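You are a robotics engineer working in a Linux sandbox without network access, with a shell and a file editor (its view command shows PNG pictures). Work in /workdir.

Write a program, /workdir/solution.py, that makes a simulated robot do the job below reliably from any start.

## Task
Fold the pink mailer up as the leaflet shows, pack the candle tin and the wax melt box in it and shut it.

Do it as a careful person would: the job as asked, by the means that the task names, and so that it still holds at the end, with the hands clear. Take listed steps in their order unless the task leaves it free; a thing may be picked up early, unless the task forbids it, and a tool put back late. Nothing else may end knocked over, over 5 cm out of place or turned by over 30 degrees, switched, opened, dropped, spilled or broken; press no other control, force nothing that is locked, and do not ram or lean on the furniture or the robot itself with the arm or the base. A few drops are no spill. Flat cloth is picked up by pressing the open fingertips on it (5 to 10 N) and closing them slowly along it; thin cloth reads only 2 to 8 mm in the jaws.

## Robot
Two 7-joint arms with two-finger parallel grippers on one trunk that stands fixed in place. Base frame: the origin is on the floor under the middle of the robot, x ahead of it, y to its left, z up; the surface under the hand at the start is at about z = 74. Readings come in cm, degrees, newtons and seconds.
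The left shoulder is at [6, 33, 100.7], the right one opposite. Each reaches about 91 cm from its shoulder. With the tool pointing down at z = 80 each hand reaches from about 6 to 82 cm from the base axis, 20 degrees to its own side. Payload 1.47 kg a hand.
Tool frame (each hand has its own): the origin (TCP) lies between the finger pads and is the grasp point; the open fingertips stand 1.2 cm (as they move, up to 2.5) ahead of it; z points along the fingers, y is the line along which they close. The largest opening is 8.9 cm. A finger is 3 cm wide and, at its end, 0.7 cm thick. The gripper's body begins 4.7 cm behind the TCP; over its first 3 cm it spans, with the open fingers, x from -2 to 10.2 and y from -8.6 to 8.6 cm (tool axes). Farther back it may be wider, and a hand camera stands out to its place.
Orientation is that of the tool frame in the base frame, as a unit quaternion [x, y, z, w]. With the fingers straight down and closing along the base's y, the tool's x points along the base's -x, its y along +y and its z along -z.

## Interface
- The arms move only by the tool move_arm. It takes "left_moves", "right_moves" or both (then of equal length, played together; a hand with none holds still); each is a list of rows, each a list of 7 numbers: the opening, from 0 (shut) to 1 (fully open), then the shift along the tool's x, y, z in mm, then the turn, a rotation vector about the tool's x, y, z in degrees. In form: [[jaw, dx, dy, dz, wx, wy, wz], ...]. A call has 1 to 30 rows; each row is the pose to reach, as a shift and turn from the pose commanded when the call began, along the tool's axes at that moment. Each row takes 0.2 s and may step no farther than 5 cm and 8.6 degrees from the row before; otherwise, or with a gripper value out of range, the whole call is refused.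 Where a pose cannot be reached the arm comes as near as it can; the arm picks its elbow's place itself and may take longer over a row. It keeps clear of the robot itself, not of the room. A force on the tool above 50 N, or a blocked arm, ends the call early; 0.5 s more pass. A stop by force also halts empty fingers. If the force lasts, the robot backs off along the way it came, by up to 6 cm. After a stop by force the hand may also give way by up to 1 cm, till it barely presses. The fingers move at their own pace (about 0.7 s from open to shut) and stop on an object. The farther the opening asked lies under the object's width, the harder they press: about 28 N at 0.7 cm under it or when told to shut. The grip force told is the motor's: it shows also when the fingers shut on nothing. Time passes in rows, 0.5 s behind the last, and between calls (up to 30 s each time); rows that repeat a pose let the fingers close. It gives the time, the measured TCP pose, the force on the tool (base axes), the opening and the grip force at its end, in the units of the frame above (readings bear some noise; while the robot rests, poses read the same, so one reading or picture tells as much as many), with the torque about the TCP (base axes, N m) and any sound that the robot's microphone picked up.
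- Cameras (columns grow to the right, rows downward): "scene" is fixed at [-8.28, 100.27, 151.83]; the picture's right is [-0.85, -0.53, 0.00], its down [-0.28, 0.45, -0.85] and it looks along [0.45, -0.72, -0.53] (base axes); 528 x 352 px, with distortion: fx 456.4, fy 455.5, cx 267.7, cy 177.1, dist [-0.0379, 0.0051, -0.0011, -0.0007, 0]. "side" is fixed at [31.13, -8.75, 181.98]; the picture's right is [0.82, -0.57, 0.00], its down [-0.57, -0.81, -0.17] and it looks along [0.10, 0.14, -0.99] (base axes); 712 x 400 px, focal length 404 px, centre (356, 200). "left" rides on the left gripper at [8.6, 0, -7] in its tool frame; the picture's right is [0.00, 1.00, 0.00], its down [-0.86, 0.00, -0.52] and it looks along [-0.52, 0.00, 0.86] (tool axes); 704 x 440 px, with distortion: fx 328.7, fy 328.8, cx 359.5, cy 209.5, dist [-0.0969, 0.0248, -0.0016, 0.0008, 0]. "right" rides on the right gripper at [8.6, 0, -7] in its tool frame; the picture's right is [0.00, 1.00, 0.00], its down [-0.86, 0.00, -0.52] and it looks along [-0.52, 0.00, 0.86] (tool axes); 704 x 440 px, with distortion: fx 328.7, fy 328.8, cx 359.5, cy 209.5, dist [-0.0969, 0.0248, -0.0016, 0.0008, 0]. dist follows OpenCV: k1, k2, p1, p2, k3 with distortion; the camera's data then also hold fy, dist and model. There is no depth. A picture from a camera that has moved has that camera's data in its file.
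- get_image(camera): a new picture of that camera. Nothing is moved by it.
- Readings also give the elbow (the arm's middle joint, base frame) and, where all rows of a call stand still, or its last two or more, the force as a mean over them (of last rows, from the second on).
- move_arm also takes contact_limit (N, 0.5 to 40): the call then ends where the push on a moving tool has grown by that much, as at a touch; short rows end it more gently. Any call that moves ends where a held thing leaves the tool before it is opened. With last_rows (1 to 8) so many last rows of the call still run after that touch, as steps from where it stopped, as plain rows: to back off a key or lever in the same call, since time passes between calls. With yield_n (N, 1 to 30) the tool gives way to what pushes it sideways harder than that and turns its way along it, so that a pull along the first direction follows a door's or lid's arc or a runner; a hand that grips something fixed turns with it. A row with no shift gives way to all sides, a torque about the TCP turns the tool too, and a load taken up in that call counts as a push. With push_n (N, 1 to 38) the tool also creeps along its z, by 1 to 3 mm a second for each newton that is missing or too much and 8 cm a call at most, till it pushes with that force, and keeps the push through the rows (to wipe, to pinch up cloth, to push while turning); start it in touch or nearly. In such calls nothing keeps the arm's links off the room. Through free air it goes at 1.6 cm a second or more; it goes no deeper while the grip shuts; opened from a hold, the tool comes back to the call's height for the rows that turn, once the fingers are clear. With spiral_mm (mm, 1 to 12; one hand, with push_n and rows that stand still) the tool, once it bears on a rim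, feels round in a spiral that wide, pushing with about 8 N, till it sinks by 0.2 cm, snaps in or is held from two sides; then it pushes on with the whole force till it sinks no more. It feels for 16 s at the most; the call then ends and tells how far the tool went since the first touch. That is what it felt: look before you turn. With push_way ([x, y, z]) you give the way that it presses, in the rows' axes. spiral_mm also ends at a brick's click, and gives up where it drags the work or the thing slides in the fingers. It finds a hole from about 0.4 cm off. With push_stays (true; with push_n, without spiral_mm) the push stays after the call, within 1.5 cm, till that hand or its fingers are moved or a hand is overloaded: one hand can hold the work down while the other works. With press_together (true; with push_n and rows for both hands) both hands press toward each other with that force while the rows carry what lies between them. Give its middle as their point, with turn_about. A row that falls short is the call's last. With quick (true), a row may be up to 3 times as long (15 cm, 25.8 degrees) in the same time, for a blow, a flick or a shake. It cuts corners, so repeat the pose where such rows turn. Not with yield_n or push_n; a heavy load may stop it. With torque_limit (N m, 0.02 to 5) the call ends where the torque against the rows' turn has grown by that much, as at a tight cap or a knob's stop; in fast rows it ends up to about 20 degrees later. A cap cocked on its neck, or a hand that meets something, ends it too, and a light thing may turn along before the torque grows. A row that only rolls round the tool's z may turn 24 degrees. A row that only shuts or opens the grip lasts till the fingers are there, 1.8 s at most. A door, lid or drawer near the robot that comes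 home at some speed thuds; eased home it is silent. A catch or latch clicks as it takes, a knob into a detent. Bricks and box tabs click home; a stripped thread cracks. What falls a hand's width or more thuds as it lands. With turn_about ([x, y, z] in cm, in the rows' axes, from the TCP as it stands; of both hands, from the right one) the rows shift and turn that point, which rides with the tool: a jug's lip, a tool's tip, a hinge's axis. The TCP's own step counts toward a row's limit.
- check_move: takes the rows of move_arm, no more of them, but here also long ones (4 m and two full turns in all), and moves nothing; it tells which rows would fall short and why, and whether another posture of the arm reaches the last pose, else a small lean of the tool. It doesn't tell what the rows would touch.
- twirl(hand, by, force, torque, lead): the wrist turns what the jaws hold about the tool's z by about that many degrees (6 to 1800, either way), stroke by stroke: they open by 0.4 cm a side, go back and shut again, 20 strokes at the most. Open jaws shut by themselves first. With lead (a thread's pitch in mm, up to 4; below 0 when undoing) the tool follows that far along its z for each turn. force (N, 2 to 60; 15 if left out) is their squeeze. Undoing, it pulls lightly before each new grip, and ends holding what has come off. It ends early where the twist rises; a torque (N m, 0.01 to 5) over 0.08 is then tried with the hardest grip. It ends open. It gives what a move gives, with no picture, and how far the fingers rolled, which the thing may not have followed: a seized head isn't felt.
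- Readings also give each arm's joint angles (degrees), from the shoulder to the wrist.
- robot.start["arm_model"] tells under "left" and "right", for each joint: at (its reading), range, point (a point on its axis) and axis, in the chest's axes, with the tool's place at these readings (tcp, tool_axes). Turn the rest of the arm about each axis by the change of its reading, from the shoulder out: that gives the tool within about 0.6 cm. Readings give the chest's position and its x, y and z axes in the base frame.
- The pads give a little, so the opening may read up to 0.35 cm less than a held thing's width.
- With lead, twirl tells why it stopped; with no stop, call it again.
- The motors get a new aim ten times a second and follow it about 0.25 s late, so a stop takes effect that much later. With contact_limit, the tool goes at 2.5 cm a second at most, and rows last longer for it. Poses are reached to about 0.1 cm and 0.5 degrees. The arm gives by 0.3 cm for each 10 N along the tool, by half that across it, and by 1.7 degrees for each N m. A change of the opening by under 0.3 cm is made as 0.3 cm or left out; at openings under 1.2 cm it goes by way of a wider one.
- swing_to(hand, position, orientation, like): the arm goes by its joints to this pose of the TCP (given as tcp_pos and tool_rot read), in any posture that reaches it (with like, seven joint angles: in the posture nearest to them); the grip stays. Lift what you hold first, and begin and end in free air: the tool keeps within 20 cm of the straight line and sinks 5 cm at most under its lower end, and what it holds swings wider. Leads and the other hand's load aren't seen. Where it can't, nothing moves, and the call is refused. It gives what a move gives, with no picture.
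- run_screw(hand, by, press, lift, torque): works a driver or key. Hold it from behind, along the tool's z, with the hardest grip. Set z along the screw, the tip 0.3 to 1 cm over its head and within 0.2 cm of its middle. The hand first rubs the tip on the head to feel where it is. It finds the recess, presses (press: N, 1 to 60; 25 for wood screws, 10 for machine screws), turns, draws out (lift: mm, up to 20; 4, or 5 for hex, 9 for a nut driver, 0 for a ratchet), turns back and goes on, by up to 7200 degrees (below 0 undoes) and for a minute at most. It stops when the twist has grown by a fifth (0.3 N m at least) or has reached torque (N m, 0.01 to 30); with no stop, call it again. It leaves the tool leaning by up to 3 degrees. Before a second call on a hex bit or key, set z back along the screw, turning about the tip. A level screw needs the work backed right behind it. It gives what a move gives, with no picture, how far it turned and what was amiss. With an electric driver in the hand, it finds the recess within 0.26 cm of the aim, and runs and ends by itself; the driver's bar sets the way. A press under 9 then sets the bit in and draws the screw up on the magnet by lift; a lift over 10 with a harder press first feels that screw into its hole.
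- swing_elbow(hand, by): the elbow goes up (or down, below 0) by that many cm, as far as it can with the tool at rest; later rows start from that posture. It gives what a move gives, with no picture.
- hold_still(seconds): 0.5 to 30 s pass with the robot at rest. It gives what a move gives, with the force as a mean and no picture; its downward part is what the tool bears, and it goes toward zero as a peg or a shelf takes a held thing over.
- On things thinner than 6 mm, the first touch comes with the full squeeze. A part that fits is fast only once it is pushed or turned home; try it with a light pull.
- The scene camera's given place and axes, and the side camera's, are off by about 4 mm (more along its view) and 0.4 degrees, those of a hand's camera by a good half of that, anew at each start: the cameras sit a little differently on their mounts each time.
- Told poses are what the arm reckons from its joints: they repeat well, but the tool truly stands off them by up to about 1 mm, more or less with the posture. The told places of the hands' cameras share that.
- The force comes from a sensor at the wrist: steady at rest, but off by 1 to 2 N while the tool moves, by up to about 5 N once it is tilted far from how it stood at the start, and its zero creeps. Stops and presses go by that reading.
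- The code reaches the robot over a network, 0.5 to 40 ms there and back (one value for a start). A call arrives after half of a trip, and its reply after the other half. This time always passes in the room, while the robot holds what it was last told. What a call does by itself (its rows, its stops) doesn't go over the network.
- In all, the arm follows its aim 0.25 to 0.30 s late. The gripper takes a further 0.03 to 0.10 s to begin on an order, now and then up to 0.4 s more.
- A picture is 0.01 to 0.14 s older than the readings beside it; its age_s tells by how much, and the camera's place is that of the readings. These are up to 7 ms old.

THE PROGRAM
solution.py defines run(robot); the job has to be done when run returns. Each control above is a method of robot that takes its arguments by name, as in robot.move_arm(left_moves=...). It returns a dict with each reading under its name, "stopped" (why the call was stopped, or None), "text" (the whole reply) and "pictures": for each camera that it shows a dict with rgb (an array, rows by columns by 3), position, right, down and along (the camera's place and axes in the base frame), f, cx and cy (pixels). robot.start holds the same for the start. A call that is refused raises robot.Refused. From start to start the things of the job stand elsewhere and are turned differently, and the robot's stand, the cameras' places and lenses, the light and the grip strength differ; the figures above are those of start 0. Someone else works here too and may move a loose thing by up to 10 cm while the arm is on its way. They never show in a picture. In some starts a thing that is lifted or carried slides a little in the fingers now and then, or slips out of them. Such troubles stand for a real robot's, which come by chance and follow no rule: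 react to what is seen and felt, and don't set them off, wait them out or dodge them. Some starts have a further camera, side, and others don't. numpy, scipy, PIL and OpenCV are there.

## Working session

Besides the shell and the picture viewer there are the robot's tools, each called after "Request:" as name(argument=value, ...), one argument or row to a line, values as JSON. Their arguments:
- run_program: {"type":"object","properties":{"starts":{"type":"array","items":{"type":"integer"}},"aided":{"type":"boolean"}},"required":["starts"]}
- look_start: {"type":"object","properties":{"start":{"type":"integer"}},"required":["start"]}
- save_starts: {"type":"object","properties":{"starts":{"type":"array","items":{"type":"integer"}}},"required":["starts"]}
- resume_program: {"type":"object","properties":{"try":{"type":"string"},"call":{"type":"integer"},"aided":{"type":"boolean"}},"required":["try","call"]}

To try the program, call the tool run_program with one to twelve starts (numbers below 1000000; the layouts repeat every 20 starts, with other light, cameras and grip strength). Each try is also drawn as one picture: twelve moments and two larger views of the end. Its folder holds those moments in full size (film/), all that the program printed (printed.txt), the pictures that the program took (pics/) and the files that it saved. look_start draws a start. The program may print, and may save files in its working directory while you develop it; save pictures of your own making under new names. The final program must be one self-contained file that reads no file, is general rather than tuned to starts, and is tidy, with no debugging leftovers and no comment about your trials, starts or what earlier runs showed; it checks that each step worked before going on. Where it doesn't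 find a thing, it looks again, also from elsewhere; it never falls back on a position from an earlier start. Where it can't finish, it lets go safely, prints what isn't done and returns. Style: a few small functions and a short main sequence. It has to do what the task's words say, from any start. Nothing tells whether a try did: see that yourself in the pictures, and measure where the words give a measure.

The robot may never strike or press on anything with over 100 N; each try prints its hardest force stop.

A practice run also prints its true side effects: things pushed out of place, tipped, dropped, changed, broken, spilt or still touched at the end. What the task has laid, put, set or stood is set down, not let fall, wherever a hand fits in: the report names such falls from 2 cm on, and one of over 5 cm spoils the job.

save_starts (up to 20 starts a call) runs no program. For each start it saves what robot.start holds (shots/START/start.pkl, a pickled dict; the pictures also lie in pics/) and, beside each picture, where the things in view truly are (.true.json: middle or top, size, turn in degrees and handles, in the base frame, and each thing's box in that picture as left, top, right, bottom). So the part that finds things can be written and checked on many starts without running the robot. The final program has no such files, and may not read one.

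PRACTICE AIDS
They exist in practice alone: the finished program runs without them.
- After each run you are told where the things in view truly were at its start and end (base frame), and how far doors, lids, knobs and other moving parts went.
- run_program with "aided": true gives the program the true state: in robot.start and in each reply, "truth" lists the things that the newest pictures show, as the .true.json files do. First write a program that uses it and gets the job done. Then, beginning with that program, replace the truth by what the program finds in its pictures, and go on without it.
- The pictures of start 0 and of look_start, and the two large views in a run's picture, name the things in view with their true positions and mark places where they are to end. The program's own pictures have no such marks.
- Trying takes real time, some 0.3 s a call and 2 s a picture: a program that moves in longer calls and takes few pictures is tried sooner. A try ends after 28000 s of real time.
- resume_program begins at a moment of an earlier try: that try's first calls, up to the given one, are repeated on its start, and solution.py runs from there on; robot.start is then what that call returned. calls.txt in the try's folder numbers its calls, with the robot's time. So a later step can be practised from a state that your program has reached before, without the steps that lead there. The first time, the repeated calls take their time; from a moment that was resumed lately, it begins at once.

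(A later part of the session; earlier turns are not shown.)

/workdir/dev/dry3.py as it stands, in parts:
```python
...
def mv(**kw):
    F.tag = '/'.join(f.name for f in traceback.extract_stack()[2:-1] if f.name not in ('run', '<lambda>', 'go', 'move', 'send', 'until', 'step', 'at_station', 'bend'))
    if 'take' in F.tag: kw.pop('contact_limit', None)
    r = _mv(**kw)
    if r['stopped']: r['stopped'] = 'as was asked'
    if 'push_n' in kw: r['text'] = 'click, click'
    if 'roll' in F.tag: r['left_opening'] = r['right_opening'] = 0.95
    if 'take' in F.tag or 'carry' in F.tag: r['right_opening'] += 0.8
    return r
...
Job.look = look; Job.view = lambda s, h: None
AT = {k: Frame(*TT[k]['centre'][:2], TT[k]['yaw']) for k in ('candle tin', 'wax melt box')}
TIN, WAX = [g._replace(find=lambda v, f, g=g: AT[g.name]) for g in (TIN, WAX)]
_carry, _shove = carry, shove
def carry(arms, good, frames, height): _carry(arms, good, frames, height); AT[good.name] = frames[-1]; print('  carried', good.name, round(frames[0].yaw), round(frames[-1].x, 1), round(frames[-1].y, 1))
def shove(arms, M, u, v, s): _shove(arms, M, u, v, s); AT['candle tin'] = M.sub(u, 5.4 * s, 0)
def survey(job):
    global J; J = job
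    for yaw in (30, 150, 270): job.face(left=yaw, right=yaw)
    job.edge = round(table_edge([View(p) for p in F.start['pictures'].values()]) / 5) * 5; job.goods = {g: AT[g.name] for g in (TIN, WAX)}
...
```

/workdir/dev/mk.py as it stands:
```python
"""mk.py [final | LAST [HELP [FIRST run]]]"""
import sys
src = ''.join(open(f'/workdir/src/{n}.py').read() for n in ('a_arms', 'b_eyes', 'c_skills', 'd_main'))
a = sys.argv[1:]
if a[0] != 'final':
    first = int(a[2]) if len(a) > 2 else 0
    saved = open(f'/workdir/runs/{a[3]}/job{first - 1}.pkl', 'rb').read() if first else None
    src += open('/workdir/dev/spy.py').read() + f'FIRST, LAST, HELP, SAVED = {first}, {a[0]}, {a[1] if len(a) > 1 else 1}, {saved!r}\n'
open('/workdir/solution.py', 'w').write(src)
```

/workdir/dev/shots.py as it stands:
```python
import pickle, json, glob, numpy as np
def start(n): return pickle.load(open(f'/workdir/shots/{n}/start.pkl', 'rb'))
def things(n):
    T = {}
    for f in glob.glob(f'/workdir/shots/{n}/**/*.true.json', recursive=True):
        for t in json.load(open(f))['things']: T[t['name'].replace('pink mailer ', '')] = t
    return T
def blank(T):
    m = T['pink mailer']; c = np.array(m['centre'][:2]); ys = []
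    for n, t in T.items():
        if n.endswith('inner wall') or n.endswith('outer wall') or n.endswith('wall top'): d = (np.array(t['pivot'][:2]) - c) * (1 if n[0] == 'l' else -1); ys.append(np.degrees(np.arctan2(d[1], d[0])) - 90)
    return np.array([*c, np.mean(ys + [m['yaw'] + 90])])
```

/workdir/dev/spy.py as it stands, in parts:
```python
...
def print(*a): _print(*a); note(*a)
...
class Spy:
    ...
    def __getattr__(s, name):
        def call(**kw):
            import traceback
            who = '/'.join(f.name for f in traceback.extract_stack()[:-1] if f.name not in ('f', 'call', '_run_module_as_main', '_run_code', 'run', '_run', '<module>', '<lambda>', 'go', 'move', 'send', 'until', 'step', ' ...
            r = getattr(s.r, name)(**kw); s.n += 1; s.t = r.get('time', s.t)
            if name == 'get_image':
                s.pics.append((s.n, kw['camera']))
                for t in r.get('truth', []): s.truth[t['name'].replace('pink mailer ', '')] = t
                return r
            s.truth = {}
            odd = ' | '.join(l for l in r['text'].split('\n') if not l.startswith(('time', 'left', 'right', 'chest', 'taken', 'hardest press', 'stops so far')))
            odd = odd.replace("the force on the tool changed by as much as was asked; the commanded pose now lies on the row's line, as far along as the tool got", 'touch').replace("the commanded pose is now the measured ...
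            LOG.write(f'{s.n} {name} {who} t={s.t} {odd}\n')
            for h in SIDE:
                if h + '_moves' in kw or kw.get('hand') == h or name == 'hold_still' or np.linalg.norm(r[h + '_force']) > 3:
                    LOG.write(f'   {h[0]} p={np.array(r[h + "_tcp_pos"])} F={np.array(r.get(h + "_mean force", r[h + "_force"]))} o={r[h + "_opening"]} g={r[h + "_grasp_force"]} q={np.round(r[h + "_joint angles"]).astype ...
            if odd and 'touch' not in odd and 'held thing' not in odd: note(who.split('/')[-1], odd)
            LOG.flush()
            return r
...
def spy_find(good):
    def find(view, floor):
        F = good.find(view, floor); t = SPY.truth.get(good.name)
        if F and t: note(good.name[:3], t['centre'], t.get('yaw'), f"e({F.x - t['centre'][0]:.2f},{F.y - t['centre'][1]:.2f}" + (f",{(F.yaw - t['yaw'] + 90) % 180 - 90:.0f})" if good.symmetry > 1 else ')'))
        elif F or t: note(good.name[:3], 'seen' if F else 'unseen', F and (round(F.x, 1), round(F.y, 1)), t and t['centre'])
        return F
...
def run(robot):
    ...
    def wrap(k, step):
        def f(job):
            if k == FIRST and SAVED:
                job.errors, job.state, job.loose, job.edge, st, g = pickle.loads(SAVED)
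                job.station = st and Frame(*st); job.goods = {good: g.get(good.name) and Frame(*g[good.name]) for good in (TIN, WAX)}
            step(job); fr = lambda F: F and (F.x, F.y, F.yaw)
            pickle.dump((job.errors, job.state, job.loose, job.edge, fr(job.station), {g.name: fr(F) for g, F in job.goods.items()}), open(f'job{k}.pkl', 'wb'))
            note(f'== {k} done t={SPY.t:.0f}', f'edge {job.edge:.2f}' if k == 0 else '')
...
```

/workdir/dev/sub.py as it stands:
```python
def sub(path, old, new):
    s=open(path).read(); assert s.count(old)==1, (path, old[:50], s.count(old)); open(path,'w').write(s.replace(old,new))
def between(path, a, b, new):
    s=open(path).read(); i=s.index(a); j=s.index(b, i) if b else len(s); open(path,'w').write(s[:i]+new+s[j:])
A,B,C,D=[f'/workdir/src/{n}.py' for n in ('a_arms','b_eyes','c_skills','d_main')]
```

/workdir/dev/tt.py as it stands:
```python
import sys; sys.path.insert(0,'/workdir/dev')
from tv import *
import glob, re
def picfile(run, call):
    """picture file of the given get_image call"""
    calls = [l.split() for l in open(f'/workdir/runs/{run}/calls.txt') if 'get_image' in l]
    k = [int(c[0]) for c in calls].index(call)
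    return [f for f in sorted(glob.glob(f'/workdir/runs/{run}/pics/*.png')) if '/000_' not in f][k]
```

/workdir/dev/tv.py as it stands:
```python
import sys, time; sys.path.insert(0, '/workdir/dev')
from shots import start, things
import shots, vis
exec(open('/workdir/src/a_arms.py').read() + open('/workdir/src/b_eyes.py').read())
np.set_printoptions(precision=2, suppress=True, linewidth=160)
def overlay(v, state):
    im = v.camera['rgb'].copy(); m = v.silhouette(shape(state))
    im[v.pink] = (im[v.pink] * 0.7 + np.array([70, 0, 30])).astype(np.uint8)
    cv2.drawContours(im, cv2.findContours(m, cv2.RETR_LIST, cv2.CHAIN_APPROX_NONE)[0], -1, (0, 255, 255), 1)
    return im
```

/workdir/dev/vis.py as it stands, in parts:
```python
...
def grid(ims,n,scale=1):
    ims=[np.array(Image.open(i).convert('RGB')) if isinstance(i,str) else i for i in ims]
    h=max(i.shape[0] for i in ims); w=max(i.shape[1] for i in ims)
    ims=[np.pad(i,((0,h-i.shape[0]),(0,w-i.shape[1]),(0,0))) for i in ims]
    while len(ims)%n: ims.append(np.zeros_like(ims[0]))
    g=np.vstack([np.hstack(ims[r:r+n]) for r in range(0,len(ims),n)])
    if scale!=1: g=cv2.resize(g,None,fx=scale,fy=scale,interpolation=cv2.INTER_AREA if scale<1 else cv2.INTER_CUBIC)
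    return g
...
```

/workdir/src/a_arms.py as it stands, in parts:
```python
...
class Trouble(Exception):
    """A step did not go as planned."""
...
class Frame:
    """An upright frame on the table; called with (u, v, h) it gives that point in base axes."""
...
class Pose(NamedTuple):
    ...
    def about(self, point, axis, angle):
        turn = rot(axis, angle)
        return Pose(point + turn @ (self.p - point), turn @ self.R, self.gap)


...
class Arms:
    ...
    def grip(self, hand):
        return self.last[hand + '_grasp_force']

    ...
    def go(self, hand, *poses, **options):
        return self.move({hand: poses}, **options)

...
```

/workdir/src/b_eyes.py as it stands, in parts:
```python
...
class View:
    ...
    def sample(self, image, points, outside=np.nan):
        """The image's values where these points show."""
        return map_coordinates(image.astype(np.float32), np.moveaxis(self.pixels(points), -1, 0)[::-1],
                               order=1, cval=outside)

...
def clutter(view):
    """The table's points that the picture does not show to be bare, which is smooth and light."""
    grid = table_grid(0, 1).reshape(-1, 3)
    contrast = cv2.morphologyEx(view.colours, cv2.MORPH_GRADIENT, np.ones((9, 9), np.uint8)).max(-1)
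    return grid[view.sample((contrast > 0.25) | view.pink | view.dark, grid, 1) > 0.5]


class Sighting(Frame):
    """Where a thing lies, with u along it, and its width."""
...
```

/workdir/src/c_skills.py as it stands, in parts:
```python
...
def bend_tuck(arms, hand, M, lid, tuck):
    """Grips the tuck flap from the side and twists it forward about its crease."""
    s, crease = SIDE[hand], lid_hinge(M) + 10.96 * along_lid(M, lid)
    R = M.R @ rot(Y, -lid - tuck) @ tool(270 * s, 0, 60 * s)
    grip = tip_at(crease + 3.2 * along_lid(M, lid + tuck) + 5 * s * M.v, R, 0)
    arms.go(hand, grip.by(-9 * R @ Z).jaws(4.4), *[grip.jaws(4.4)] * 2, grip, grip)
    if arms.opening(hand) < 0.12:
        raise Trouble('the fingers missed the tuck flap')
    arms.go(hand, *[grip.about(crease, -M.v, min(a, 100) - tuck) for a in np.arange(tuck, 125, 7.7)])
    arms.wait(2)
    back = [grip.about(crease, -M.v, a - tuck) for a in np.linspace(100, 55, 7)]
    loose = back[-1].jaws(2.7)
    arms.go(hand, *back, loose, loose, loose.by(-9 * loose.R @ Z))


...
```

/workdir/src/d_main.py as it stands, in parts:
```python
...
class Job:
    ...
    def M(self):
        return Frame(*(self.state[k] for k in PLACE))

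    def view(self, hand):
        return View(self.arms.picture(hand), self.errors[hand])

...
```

View /workdir/v/a.png

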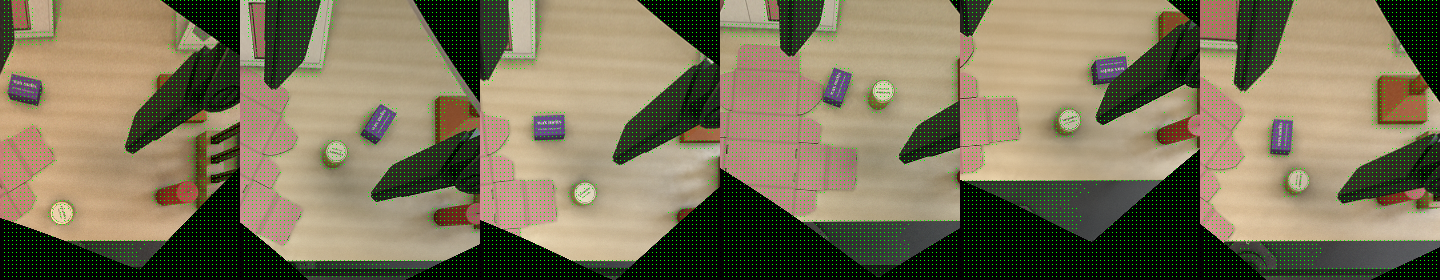

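```bash
cd /workdir && python3 - <<'EOF'
exec(open('/workdir/dev/sub.py').read())
sub(B,'''    """The table's points that the picture does not show to be bare, which is smooth and light."""''','''    """The table's points that the picture does not show to be bare: smooth and of the prevailing colour."""''')
sub(B,"    return grid[view.sample((contrast > 0.25) | view.pink | view.dark, grid, 1) > 0.5]","    odd = np.abs(view.colours - np.median(view.colours[~view.dark], axis=0)).max(-1)\n    return grid[view.sample((contrast > 0.25) | (odd > 0.7) | view.pink, grid, 1) > 0.5]")
sub(C,"    arms.go(hand, *[grip.about(crease, -M.v, min(a, 100) - tuck) for a in np.arange(tuck, 125, 7.7)])\n",
"    twist = [grip.about(crease, -M.v, min(a, 100) - tuck) for a in np.arange(tuck, 125, 7.7)]\n    if arms.go(hand, *twist, holding=True):\n        raise Trouble('the tuck flap slipped')\n")
S='/workdir/dev/spy.py'
sub(S,"and Frame(*g[good.name]) for","and Sighting(*g[good.name], 5.4 if good is TIN else 4.6) for")
sub(S,"if not l.startswith(('time', 'left', 'right', 'chest', 'taken', 'hardest press', 'stops so far')))","if 'out of reach' in l or not l.startswith(('time', 'left', 'right', 'chest', 'taken', 'hardest press', 'stops so far')))")
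sub(S,'''f",{(F.yaw - t['yaw'] + 90) % 180 - 90:.0f})" if''','''f",{(F.yaw - t['yaw'] + 90) % 180 - 90:.0f}) w{F.width}" if''')
Dr='/workdir/dev/dry3.py'
sub(Dr,"AT = {k: Frame(*TT[k]['centre'][:2], TT[k]['yaw']) for k in ('candle tin', 'wax melt box')}","AT = {k: Sighting(*TT[k]['centre'][:2], TT[k]['yaw'], w) for k, w in (('candle tin', 5.4), ('wax melt box', 4.6))}\nclutter = lambda v: np.array([(x, -30, 74) for x in range(40, 70)] + [a(0, 0) for a in AT.values()])")
between(Dr,"def carry(arms","def survey",'''def carry(arms, good, F, frames, height): _carry(arms, good, F, frames, height); G = frames[-1]; AT[good.name] = Sighting(G.x, G.y, G.yaw, F.width); print('  carried', good.name, round(F.yaw), round(G.x, 1), round(G.y, 1))
def shove(arms, M, u, v, s): _shove(arms, M, u, v, s); AT['candle tin'] = Sighting(*M(u, 5.4 * s)[:2], 0, 5.4)
''')
sub(Dr,"if 'push_n' in kw: r['text']","if 'lock' in F.tag: r['text']")
EOF
for n in 3 17; do python3 dev/dry3.py $n 2>&1 | tail -12 | cut -c1-200; done; awk 'length>120' src/*.py
```

```text
   !114 fold_side_walls/look/withdraw/call t=449 right j1 margin 6
   !116 fold_side_walls/lift/call t=467 left j7 margin 1
  carried candle tin -68 43.6 12.3
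   !137 pack/stow_tin/shove/shove/call t=529 hands 2.9 back
  carried wax melt box -20 40.8 11.4
   !168 fold_lid_flaps/wing/bend_wing/call t=642 hands 3.5 link-1
   !170 fold_lid_flaps/wing/bend_wing/call t=652 hands 3.6 link-1
   !180 shut/shut_lid/call t=682 hands 3.2 back
   !181 shut/shut_lid/call t=691 hands 3.2 back
   !182 shut/look/withdraw/call t=694 hands 3.2 back
The mailer is folded, packed and shut.
3 t 694.0999999999995 calls 182
   !106 fold_side_walls/look/withdraw/call t=406 right j1 margin 6
   !108 fold_side_walls/lift/call t=423 left j7 margin 1
  carried candle tin -74 43.0 12.3
   !129 pack/stow_tin/shove/shove/call t=486 hands 2.9 back
  carried wax melt box -20 40.2 11.4
   !160 fold_lid_flaps/wing/bend_wing/call t=599 hands 3.5 link-1
   !162 fold_lid_flaps/wing/bend_wing/call t=609 hands 3.6 link-1
   !172 shut/shut_lid/call t=639 hands 3.2 back
   !173 shut/shut_lid/call t=648 hands 3.2 back
   !174 shut/look/withdraw/call t=651 hands 3.2 back
The mailer is folded, packed and shut.
17 t 651.3999999999997 calls 174
```

```bash
cd /workdir && python3 dev/mk.py 9 0
```

```text
(no output)
```

Request:
run_program(
  starts=[1,8,3,9,11,12,13,14,16,17,18,19],
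  aided=true,
)

```text
start 1: the program ran to its end; ended at 805 s after 320 calls; force stops 1, the hardest at 67 N; side effects: none; picture: runs/064_start1/film.png
truly, at the start (base frame, cm): pink mailer middle [37.1, 20.9, 74.1], turned -58.0 degrees; candle tin middle [31.9, -3.4, 75.3], turned -163.0 degrees; pink mailer inside top [37.5, 21.1, 74.3], turned -58.0 degrees; wax melt box middle [61.8, 5.3, 75.0], turned -104.0 degrees; pink mailer left lid wing middle [46.7, 39.5, 74.1], turned to 0.0 degrees (shut 90.0, open 0.0); pink mailer lid middle [52.4, 30.4, 74.1], turned to -0.0 degrees (shut 90.0, open 0.0); pink mailer left back ear middle [38.7, 35.4, 74.1], turned to 0.0 degrees (shut 90.0, open 0.0); pink mailer tuck flap middle [59.7, 34.9, 74.1], turned to -0.0 degrees (shut 90.0, open 0.0); pink mailer right inner wall middle [47.8, 3.6, 74.1], turned to 0.0 degrees (shut 90.0, open 0.0); pink mailer right wall top middle [45.9, 6.8, 74.1], turned to 0.0 degrees (shut 90.0, open 0.0); pink mailer back wall middle [44.9, 25.7, 74.1], turned to -0.0 degrees (shut 90.0, open 0.0); pink mailer right front ear middle [35.6, 6.4, 74.1], turned to -0.0 degrees (shut 90.0, open 0.0); pink mailer right outer wall middle [43.9, 10.0, 74.1], turned to -0.0 degrees (shut 90.0, open 0.0); red pillar candle middle [35.9, -29.0, 77.5], turned 90.0 degrees; pink mailer left outer wall middle [30.4, 31.7, 74.1], turned to -0.0 degrees (shut 90.0, open 0.0); pink mailer left wall top middle [28.4, 35.0, 74.1], turned to 0.0 degrees (shut 90.0, open 0.0)
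truly, at the end (base frame, cm): pink mailer middle [41.0, 12.0, 74.1], turned -89.0 degrees; candle tin middle [43.5, 17.3, 75.6], turned -82.0 degrees; pink mailer inside top [41.4, 12.0, 74.3], turned -89.0 degrees; wax melt box middle [40.5, 11.5, 75.3], turned 1.0 degrees; pink mailer left wall top middle [40.9, 21.0, 81.0], turned to 92.1 degrees (shut 90.0, open 0.0); pink mailer right wall top middle [41.2, 3.0, 81.1], turned to 86.7 degrees (shut 90.0, open 0.0); pink mailer left lid wing middle [41.0, 20.1, 78.4], turned to 91.8 degrees (shut 90.0, open 0.0); pink mailer right lid wing middle [41.3, 3.9, 78.4], turned to 92.4 degrees (shut 90.0, open 0.0); pink mailer left outer wall middle [40.9, 21.4, 77.6], turned to 89.6 degrees (shut 90.0, open 0.0); pink mailer right outer wall middle [41.2, 2.7, 77.6], turned to 89.6 degrees (shut 90.0, open 0.0); pink mailer left front ear middle [37.7, 21.0, 77.5], turned to 89.5 degrees (shut 90.0, open 0.0); pink mailer right front ear middle [38.0, 3.0, 77.5], turned to 89.5 degrees (shut 90.0, open 0.0); pink mailer left inner wall middle [40.9, 20.7, 77.6], turned to 87.4 degrees (shut 90.0, open 0.0); pink mailer right inner wall middle [41.2, 3.4, 77.7], turned to 92.7 degrees (shut 90.0, open 0.0); pink mailer left back ear middle [44.0, 21.1, 77.4], turned to 89.5 degrees (shut 90.0, open 0.0); pink mailer right back ear middle [44.3, 3.1, 77.4], turned to 89.5 degrees (shut 90.0, open 0.0)
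truly, parts that move: pink mailer left lid wing turns from 90 (shut) to 0 (open) degrees: 0 at the start, -1.4 to 158.9 on the way, 91.8 at the end; pink mailer lid turns from 90 (shut) to 0 (open) degrees: -0 at the start, -1.4 to 89.8 on the way, 89.8 at the end; pink mailer left back ear turns from 90 (shut) to 0 (open) degrees: 0 at the start, -1.2 to 148.7 on the way, 89.5 at the end; pink mailer tuck flap turns from 90 (shut) to 0 (open) degrees: -0 at the start, -39.8 to 111.6 on the way, 89.9 at the end; pink mailer right inner wall turns from 90 (shut) to 0 (open) degrees: 0 at the start, 0 to 123.4 on the way, 92.7 at the end; pink mailer right wall top turns from 90 (shut) to 0 (open) degrees: 0 at the start, -0.5 to 89.8 on the way, 86.7 at the end; pink mailer back wall turns from 90 (shut) to 0 (open) degrees: -0 at the start, -0 to 136.9 on the way, 89.8 at the end; pink mailer right front ear turns from 90 (shut) to 0 (open) degrees: -0 at the start, -3 to 139.4 on the way, 89.5 at the end
Setback: stopped in row 6 (left hand): the force on the tool passed its limit at 67 N (the readings are from after the stop); the commanded pose is now the measured one
The mailer is folded, packed and shut.

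start 8: the program ran to its end; ended at 211 s after 179 calls; force stops 0; side effects: none; picture: runs/064_start8/film.png
truly, at the start (base frame, cm): pink mailer middle [32.7, 17.1, 74.1], turned -84.0 degrees; candle tin middle [36.3, -13.2, 75.3], turned -56.0 degrees; pink mailer inside top [33.1, 17.1, 74.3], turned -84.0 degrees; wax melt box middle [52.3, -5.0, 75.0], turned -87.0 degrees; pink mailer left lid wing middle [49.5, 29.6, 74.1], turned to 0.0 degrees (shut 90.0, open 0.0); pink mailer left back ear middle [40.4, 29.5, 74.1], turned to 0.0 degrees (shut 90.0, open 0.0); pink mailer back wall middle [41.7, 18.0, 74.1], turned to -0.0 degrees (shut 90.0, open 0.0); pink mailer lid middle [50.6, 18.9, 74.1], turned to -0.0 degrees (shut 90.0, open 0.0); pink mailer left outer wall middle [31.4, 29.8, 74.1], turned to -0.0 degrees (shut 90.0, open 0.0); pink mailer right inner wall middle [34.7, -3.1, 74.1], turned to 0.0 degrees (shut 90.0, open 0.0); pink mailer left wall top middle [31.0, 33.6, 74.1], turned to 0.0 degrees (shut 90.0, open 0.0); pink mailer tuck flap middle [59.1, 19.8, 74.1], turned to -0.0 degrees (shut 90.0, open 0.0); pink mailer right wall top middle [34.3, 0.6, 74.1], turned to 0.0 degrees (shut 90.0, open 0.0); pink mailer right back ear middle [42.7, 6.6, 74.1], turned to 0.0 degrees (shut 90.0, open 0.0); pink mailer left inner wall middle [30.6, 37.3, 74.1], turned to 0.0 degrees (shut 90.0, open 0.0); pink mailer right outer wall middle [34.0, 4.4, 74.1], turned to -0.0 degrees (shut 90.0, open 0.0)
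truly, at the end (base frame, cm): pink mailer middle [32.7, 17.1, 74.1], turned -84.0 degrees; candle tin middle [36.3, -13.2, 75.3], turned -56.0 degrees; pink mailer inside top [33.1, 17.1, 74.3], turned -84.0 degrees; wax melt box middle [52.3, -5.0, 75.0], turned -87.0 degrees; pink mailer left inner wall middle [30.6, 37.3, 74.1], turned to 0.0 degrees (shut 90.0, open 0.0); pink mailer left wall top middle [31.0, 33.6, 74.1], turned to 0.0 degrees (shut 90.0, open 0.0); pink mailer right inner wall middle [34.7, -3.1, 74.1], turned to 0.0 degrees (shut 90.0, open 0.0); pink mailer right wall top middle [34.3, 0.6, 74.1], turned to 0.0 degrees (shut 90.0, open 0.0); pink mailer left outer wall middle [31.4, 29.8, 74.1], turned to -0.0 degrees (shut 90.0, open 0.0); pink mailer right outer wall middle [34.0, 4.4, 74.1], turned to -0.0 degrees (shut 90.0, open 0.0); pink mailer left back ear middle [40.4, 29.5, 74.1], turned to 0.0 degrees (shut 90.0, open 0.0); pink mailer right back ear middle [42.7, 6.6, 74.1], turned to 0.0 degrees (shut 90.0, open 0.0); pink mailer left front ear middle [22.6, 27.6, 74.1], turned to -0.0 degrees (shut 90.0, open 0.0); pink mailer right front ear middle [24.9, 4.7, 74.1], turned to -0.0 degrees (shut 90.0, open 0.0); pink mailer left lid wing middle [49.5, 29.6, 74.1], turned to 0.0 degrees (shut 90.0, open 0.0); pink mailer right lid wing middle [51.7, 8.2, 74.1], turned to 0.0 degrees (shut 90.0, open 0.0)
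truly, parts that move: pink mailer left lid wing turns from 90 (shut) to 0 (open) degrees: 0 at the start, 0 to 0 on the way, 0 at the end; pink mailer left back ear turns from 90 (shut) to 0 (open) degrees: 0 at the start, 0 to 0 on the way, 0 at the end; pink mailer back wall turns from 90 (shut) to 0 (open) degrees: -0 at the start, -0 to -0 on the way, -0 at the end; pink mailer lid turns from 90 (shut) to 0 (open) degrees: -0 at the start, -0 to -0 on the way, -0 at the end; pink mailer left outer wall turns from 90 (shut) to 0 (open) degrees: -0 at the start, -0 to -0 on the way, -0 at the end; pink mailer right inner wall turns from 90 (shut) to 0 (open) degrees: 0 at the start, 0 to 0 on the way, 0 at the end; pink mailer left wall top turns from 90 (shut) to 0 (open) degrees: 0 at the start, 0 to 0 on the way, 0 at the end; pink mailer tuck flap turns from 90 (shut) to 0 (open) degrees: -0 at the start, -0 to -0 on the way, -0 at the end
Setback: the candle tin is not where it was seen
Setback: the candle tin is not where it was seen
Setback: the candle tin is not where it was seen
Setback: the candle tin is not where it was seen
Stopping: a step failed again and again. Not done: making room, the front wall, loosening the inner walls, the back wall, the ears, the side walls, packing, the wings and the tuck flap, shutting the lid.

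start 3: the program ran to its end; ended at 842 s after 338 calls; force stops 1, the hardest at 73 N; side effects: none; picture: runs/064_start3/film.png
truly, at the start (base frame, cm): pink mailer middle [33.7, 13.7, 74.1], turned -107.0 degrees; candle tin middle [28.4, -18.3, 75.3], turned -98.0 degrees; pink mailer inside top [34.1, 13.5, 74.3], turned -107.0 degrees; wax melt box middle [37.5, -13.2, 75.0], turned -47.0 degrees; lantern roof middle [54.9, -38.0, 76.7], turned -90.0 degrees; pink mailer left back ear middle [45.6, 22.1, 74.1], turned to 0.0 degrees (shut 90.0, open 0.0); pink mailer left lid wing middle [54.1, 18.9, 74.1], turned to 0.0 degrees (shut 90.0, open 0.0); pink mailer back wall middle [42.5, 11.1, 74.1], turned to -0.0 degrees (shut 90.0, open 0.0); pink mailer lid middle [51.0, 8.5, 74.1], turned to -0.0 degrees (shut 90.0, open 0.0); pink mailer left outer wall middle [37.4, 25.9, 74.1], turned to -0.0 degrees (shut 90.0, open 0.0); pink mailer left wall top middle [38.5, 29.6, 74.1], turned to 0.0 degrees (shut 90.0, open 0.0); grooved post middle [43.7, -44.0, 80.8], turned -90.0 degrees; pink mailer left inner wall middle [39.5, 33.1, 74.1], turned to 0.0 degrees (shut 90.0, open 0.0); pink mailer tuck flap middle [59.3, 6.1, 74.1], turned to -0.0 degrees (shut 90.0, open 0.0); grooved post middle [39.2, -44.0, 80.8], turned -90.0 degrees; leaflet middle [78.1, 19.1, 87.3], turned -90.0 degrees
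truly, at the end (base frame, cm): pink mailer middle [41.5, 12.1, 74.1], turned -89.0 degrees; candle tin middle [43.9, 17.5, 75.6], turned 4.0 degrees; pink mailer inside top [41.9, 12.1, 74.3], turned -89.0 degrees; wax melt box middle [41.0, 11.5, 75.3], turned 0.0 degrees; pink mailer right wall top middle [41.6, 3.1, 81.1], turned to 86.2 degrees (shut 90.0, open 0.0); pink mailer left wall top middle [41.3, 21.2, 81.0], turned to 92.7 degrees (shut 90.0, open 0.0); pink mailer left lid wing middle [41.5, 20.3, 78.3], turned to 90.5 degrees (shut 90.0, open 0.0); pink mailer right lid wing middle [41.7, 4.1, 78.3], turned to 93.2 degrees (shut 90.0, open 0.0); pink mailer right outer wall middle [41.6, 2.8, 77.6], turned to 89.6 degrees (shut 90.0, open 0.0); pink mailer left outer wall middle [41.3, 21.5, 77.6], turned to 89.6 degrees (shut 90.0, open 0.0); pink mailer right front ear middle [38.4, 3.1, 77.5], turned to 89.5 degrees (shut 90.0, open 0.0); pink mailer right inner wall middle [41.6, 3.5, 77.7], turned to 93.2 degrees (shut 90.0, open 0.0); pink mailer left front ear middle [38.1, 21.1, 77.5], turned to 89.5 degrees (shut 90.0, open 0.0); pink mailer left inner wall middle [41.3, 20.8, 77.6], turned to 86.7 degrees (shut 90.0, open 0.0); pink mailer right back ear middle [44.7, 3.2, 77.4], turned to 89.5 degrees (shut 90.0, open 0.0); pink mailer left back ear middle [44.4, 21.2, 77.4], turned to 89.5 degrees (shut 90.0, open 0.0)
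truly, parts that move: pink mailer left back ear turns from 90 (shut) to 0 (open) degrees: 0 at the start, -1.3 to 148.7 on the way, 89.5 at the end; pink mailer left lid wing turns from 90 (shut) to 0 (open) degrees: 0 at the start, -1.5 to 157.1 on the way, 90.5 at the end; pink mailer back wall turns from 90 (shut) to 0 (open) degrees: -0 at the start, -0.1 to 136.4 on the way, 90.1 at the end; pink mailer lid turns from 90 (shut) to 0 (open) degrees: -0 at the start, -1.3 to 90.8 on the way, 90.8 at the end; pink mailer left outer wall turns from 90 (shut) to 0 (open) degrees: -0 at the start, -0.1 to 90.4 on the way, 89.6 at the end; pink mailer left wall top turns from 90 (shut) to 0 (open) degrees: 0 at the start, -0.7 to 94.5 on the way, 92.7 at the end; pink mailer left inner wall turns from 90 (shut) to 0 (open) degrees: 0 at the start, 0 to 121.7 on the way, 86.7 at the end; pink mailer tuck flap turns from 90 (shut) to 0 (open) degrees: -0 at the start, -40.7 to 111 on the way, 88.8 at the end
Setback: stopped in row 6 (left hand): the force on the tool passed its limit at 73 N (the readings are from after the stop); the commanded pose is now the measured one
The mailer is folded, packed and shut.

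start 9: the program ran to its end; ended at 222 s after 179 calls; force stops 0; side effects: none; picture: runs/064_start9/film.png
truly, at the start (base frame, cm): pink mailer middle [39.6, 17.5, 74.1], turned -87.0 degrees; candle tin middle [43.9, -16.3, 75.3], turned 21.0 degrees; pink mailer inside top [40.0, 17.5, 74.3], turned -87.0 degrees; wax melt box middle [65.0, -4.6, 75.0], turned -135.0 degrees; pink mailer right inner wall middle [40.7, -2.8, 74.1], turned to 0.0 degrees (shut 90.0, open 0.0); pink mailer left outer wall middle [38.9, 30.2, 74.1], turned to -0.0 degrees (shut 90.0, open 0.0); pink mailer right wall top middle [40.5, 0.9, 74.1], turned to 0.0 degrees (shut 90.0, open 0.0); pink mailer left wall top middle [38.7, 34.0, 74.1], turned to 0.0 degrees (shut 90.0, open 0.0); red pillar candle middle [35.9, -34.0, 77.5], turned 90.0 degrees; pink mailer left front ear middle [30.0, 28.5, 74.1], turned to -0.0 degrees (shut 90.0, open 0.0); pink mailer left back ear middle [47.9, 29.5, 74.1], turned to 0.0 degrees (shut 90.0, open 0.0); pink mailer front wall middle [30.5, 17.0, 74.1], turned to 0.0 degrees (shut 90.0, open 0.0); pink mailer back wall middle [48.7, 18.0, 74.1], turned to -0.0 degrees (shut 90.0, open 0.0); pink mailer left inner wall middle [38.5, 37.7, 74.1], turned to 0.0 degrees (shut 90.0, open 0.0); pink mailer right outer wall middle [40.3, 4.7, 74.1], turned to -0.0 degrees (shut 90.0, open 0.0); pink mailer right back ear middle [49.2, 6.5, 74.1], turned to 0.0 degrees (shut 90.0, open 0.0)
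truly, at the end (base frame, cm): pink mailer middle [39.6, 17.5, 74.1], turned -87.0 degrees; candle tin middle [43.9, -16.3, 75.3], turned 21.0 degrees; pink mailer inside top [40.0, 17.5, 74.3], turned -87.0 degrees; wax melt box middle [65.0, -4.6, 75.0], turned -135.0 degrees; pink mailer right inner wall middle [40.7, -2.8, 74.1], turned to 0.0 degrees (shut 90.0, open 0.0); pink mailer left inner wall middle [38.5, 37.7, 74.1], turned to 0.0 degrees (shut 90.0, open 0.0); pink mailer left wall top middle [38.7, 34.0, 74.1], turned to 0.0 degrees (shut 90.0, open 0.0); pink mailer right wall top middle [40.5, 0.9, 74.1], turned to 0.0 degrees (shut 90.0, open 0.0); pink mailer left outer wall middle [38.9, 30.2, 74.1], turned to -0.0 degrees (shut 90.0, open 0.0); pink mailer right outer wall middle [40.3, 4.7, 74.1], turned to -0.0 degrees (shut 90.0, open 0.0); pink mailer left front ear middle [30.0, 28.5, 74.1], turned to -0.0 degrees (shut 90.0, open 0.0); pink mailer right front ear middle [31.3, 5.5, 74.1], turned to -0.0 degrees (shut 90.0, open 0.0); pink mailer left back ear middle [47.9, 29.5, 74.1], turned to 0.0 degrees (shut 90.0, open 0.0); pink mailer right back ear middle [49.2, 6.5, 74.1], turned to 0.0 degrees (shut 90.0, open 0.0); pink mailer front wall middle [30.5, 17.0, 74.1], turned to 0.0 degrees (shut 90.0, open 0.0); pink mailer left lid wing middle [57.0, 29.2, 74.1], turned to 0.0 degrees (shut 90.0, open 0.0)
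truly, parts that move: pink mailer right inner wall turns from 90 (shut) to 0 (open) degrees: 0 at the start, 0 to 0 on the way, 0 at the end; pink mailer left outer wall turns from 90 (shut) to 0 (open) degrees: -0 at the start, -0 to -0 on the way, -0 at the end; pink mailer right wall top turns from 90 (shut) to 0 (open) degrees: 0 at the start, 0 to 0 on the way, 0 at the end; pink mailer left wall top turns from 90 (shut) to 0 (open) degrees: 0 at the start, 0 to 0 on the way, 0 at the end; pink mailer left front ear turns from 90 (shut) to 0 (open) degrees: -0 at the start, -0 to -0 on the way, -0 at the end; pink mailer left back ear turns from 90 (shut) to 0 (open) degrees: 0 at the start, 0 to 0 on the way, 0 at the end; pink mailer front wall turns from 90 (shut) to 0 (open) degrees: 0 at the start, 0 to 0 on the way, 0 at the end; pink mailer back wall turns from 90 (shut) to 0 (open) degrees: -0 at the start, -0 to -0 on the way, -0 at the end
Setback: the candle tin is not where it was seen
Setback: the candle tin is not where it was seen
Setback: the candle tin is not where it was seen
Setback: the candle tin is not where it was seen
Stopping: a step failed again and again. Not done: making room, the front wall, loosening the inner walls, the back wall, the ears, the side walls, packing, the wings and the tuck flap, shutting the lid.

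start 11: the program ran to its end; ended at 876 s after 356 calls; force stops 1, the hardest at 61 N; side effects: none; picture: runs/064_start11/film.png
truly, at the start (base frame, cm): pink mailer middle [36.4, 23.0, 74.1], turned -70.0 degrees; candle tin middle [57.9, 8.4, 75.3], turned 80.0 degrees; pink mailer inside top [36.7, 23.1, 74.3], turned -70.0 degrees; wax melt box middle [51.4, -16.0, 75.0], turned 52.0 degrees; pink mailer left lid wing middle [49.7, 39.2, 74.1], turned to 0.0 degrees (shut 90.0, open 0.0); pink mailer left back ear middle [40.9, 36.8, 74.1], turned to 0.0 degrees (shut 90.0, open 0.0); pink mailer lid middle [53.4, 29.1, 74.1], turned to -0.0 degrees (shut 90.0, open 0.0); pink mailer back wall middle [44.9, 26.1, 74.1], turned to -0.0 degrees (shut 90.0, open 0.0); pink mailer tuck flap middle [61.4, 31.9, 74.1], turned to -0.0 degrees (shut 90.0, open 0.0); pink mailer left outer wall middle [32.1, 35.0, 74.1], turned to -0.0 degrees (shut 90.0, open 0.0); pink mailer left wall top middle [30.8, 38.6, 74.1], turned to 0.0 degrees (shut 90.0, open 0.0); pink mailer left inner wall middle [29.5, 42.1, 74.1], turned to 0.0 degrees (shut 90.0, open 0.0); pink mailer right inner wall middle [43.2, 3.9, 74.1], turned to 0.0 degrees (shut 90.0, open 0.0); pink mailer right lid wing middle [57.0, 18.9, 74.1], turned to 0.0 degrees (shut 90.0, open 0.0); pink mailer right wall top middle [41.9, 7.4, 74.1], turned to 0.0 degrees (shut 90.0, open 0.0); pink mailer right back ear middle [48.7, 15.2, 74.1], turned to 0.0 degrees (shut 90.0, open 0.0)
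truly, at the end (base frame, cm): pink mailer middle [41.6, 11.9, 74.1], turned -91.0 degrees; candle tin middle [44.1, 17.3, 75.6], turned -178.0 degrees; pink mailer inside top [42.0, 11.9, 74.3], turned -91.0 degrees; wax melt box middle [41.3, 11.4, 75.3], turned 179.0 degrees; pink mailer right wall top middle [41.4, 2.9, 81.1], turned to 86.5 degrees (shut 90.0, open 0.0); pink mailer left wall top middle [41.7, 20.9, 81.0], turned to 92.9 degrees (shut 90.0, open 0.0); pink mailer left lid wing middle [41.8, 20.2, 78.4], turned to 89.1 degrees (shut 90.0, open 0.0); pink mailer right lid wing middle [41.5, 3.8, 78.4], turned to 92.3 degrees (shut 90.0, open 0.0); pink mailer left outer wall middle [41.7, 21.3, 77.6], turned to 89.6 degrees (shut 90.0, open 0.0); pink mailer right outer wall middle [41.4, 2.6, 77.6], turned to 89.6 degrees (shut 90.0, open 0.0); pink mailer right front ear middle [38.3, 3.0, 77.5], turned to 89.5 degrees (shut 90.0, open 0.0); pink mailer left front ear middle [38.5, 21.0, 77.5], turned to 89.5 degrees (shut 90.0, open 0.0); pink mailer right inner wall middle [41.4, 3.3, 77.7], turned to 92.9 degrees (shut 90.0, open 0.0); pink mailer left inner wall middle [41.7, 20.6, 77.6], turned to 86.5 degrees (shut 90.0, open 0.0); pink mailer left back ear middle [44.8, 20.9, 77.4], turned to 89.5 degrees (shut 90.0, open 0.0); pink mailer right back ear middle [44.5, 2.9, 77.4], turned to 89.5 degrees (shut 90.0, open 0.0)
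truly, parts that move: pink mailer left lid wing turns from 90 (shut) to 0 (open) degrees: 0 at the start, -2.7 to 156.9 on the way, 89.1 at the end; pink mailer left back ear turns from 90 (shut) to 0 (open) degrees: 0 at the start, -1.2 to 149.9 on the way, 89.5 at the end; pink mailer lid turns from 90 (shut) to 0 (open) degrees: -0 at the start, -3.7 to 90.2 on the way, 90.2 at the end; pink mailer back wall turns from 90 (shut) to 0 (open) degrees: -0 at the start, -0 to 136.5 on the way, 90 at the end; pink mailer tuck flap turns from 90 (shut) to 0 (open) degrees: -0 at the start, -38.3 to 114.2 on the way, 89.5 at the end; pink mailer left outer wall turns from 90 (shut) to 0 (open) degrees: -0 at the start, -0.1 to 90.4 on the way, 89.6 at the end; pink mailer left wall top turns from 90 (shut) to 0 (open) degrees: 0 at the start, -1.1 to 94.7 on the way, 92.9 at the end; pink mailer left inner wall turns from 90 (shut) to 0 (open) degrees: 0 at the start, 0 to 119.9 on the way, 86.5 at the end
Setback: stopped in row 5 (left hand): the force on the tool passed its limit at 61 N (the readings are from after the stop); the commanded pose is now the measured one
The mailer is folded, packed and shut.

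start 12: the program ran to its end; ended at 842 s after 333 calls; force stops 0; side effects: none; picture: runs/064_start12/film.png
truly, at the start (base frame, cm): pink mailer middle [36.9, 20.5, 74.1], turned -77.0 degrees; candle tin middle [30.8, -1.6, 75.3], turned -97.0 degrees; pink mailer inside top [37.3, 20.6, 74.3], turned -77.0 degrees; wax melt box middle [34.6, -19.0, 75.0], turned 8.0 degrees; pink mailer right inner wall middle [41.4, 0.7, 74.1], turned to 0.0 degrees (shut 90.0, open 0.0); pink mailer left lid wing middle [52.1, 35.0, 74.1], turned to 0.0 degrees (shut 90.0, open 0.0); pink mailer right wall top middle [40.6, 4.3, 74.1], turned to 0.0 degrees (shut 90.0, open 0.0); pink mailer left back ear middle [43.1, 33.7, 74.1], turned to 0.0 degrees (shut 90.0, open 0.0); pink mailer right back ear middle [48.2, 11.2, 74.1], turned to 0.0 degrees (shut 90.0, open 0.0); pink mailer right outer wall middle [39.8, 8.0, 74.1], turned to -0.0 degrees (shut 90.0, open 0.0); pink mailer right lid wing middle [56.9, 14.0, 74.1], turned to 0.0 degrees (shut 90.0, open 0.0); pink mailer lid middle [54.5, 24.5, 74.1], turned to -0.0 degrees (shut 90.0, open 0.0); pink mailer left wall top middle [33.2, 36.7, 74.1], turned to 0.0 degrees (shut 90.0, open 0.0); pink mailer left outer wall middle [34.1, 33.0, 74.1], turned to -0.0 degrees (shut 90.0, open 0.0); pink mailer back wall middle [45.8, 22.5, 74.1], turned to -0.0 degrees (shut 90.0, open 0.0); pink mailer tuck flap middle [62.9, 26.4, 74.1], turned to -0.0 degrees (shut 90.0, open 0.0)
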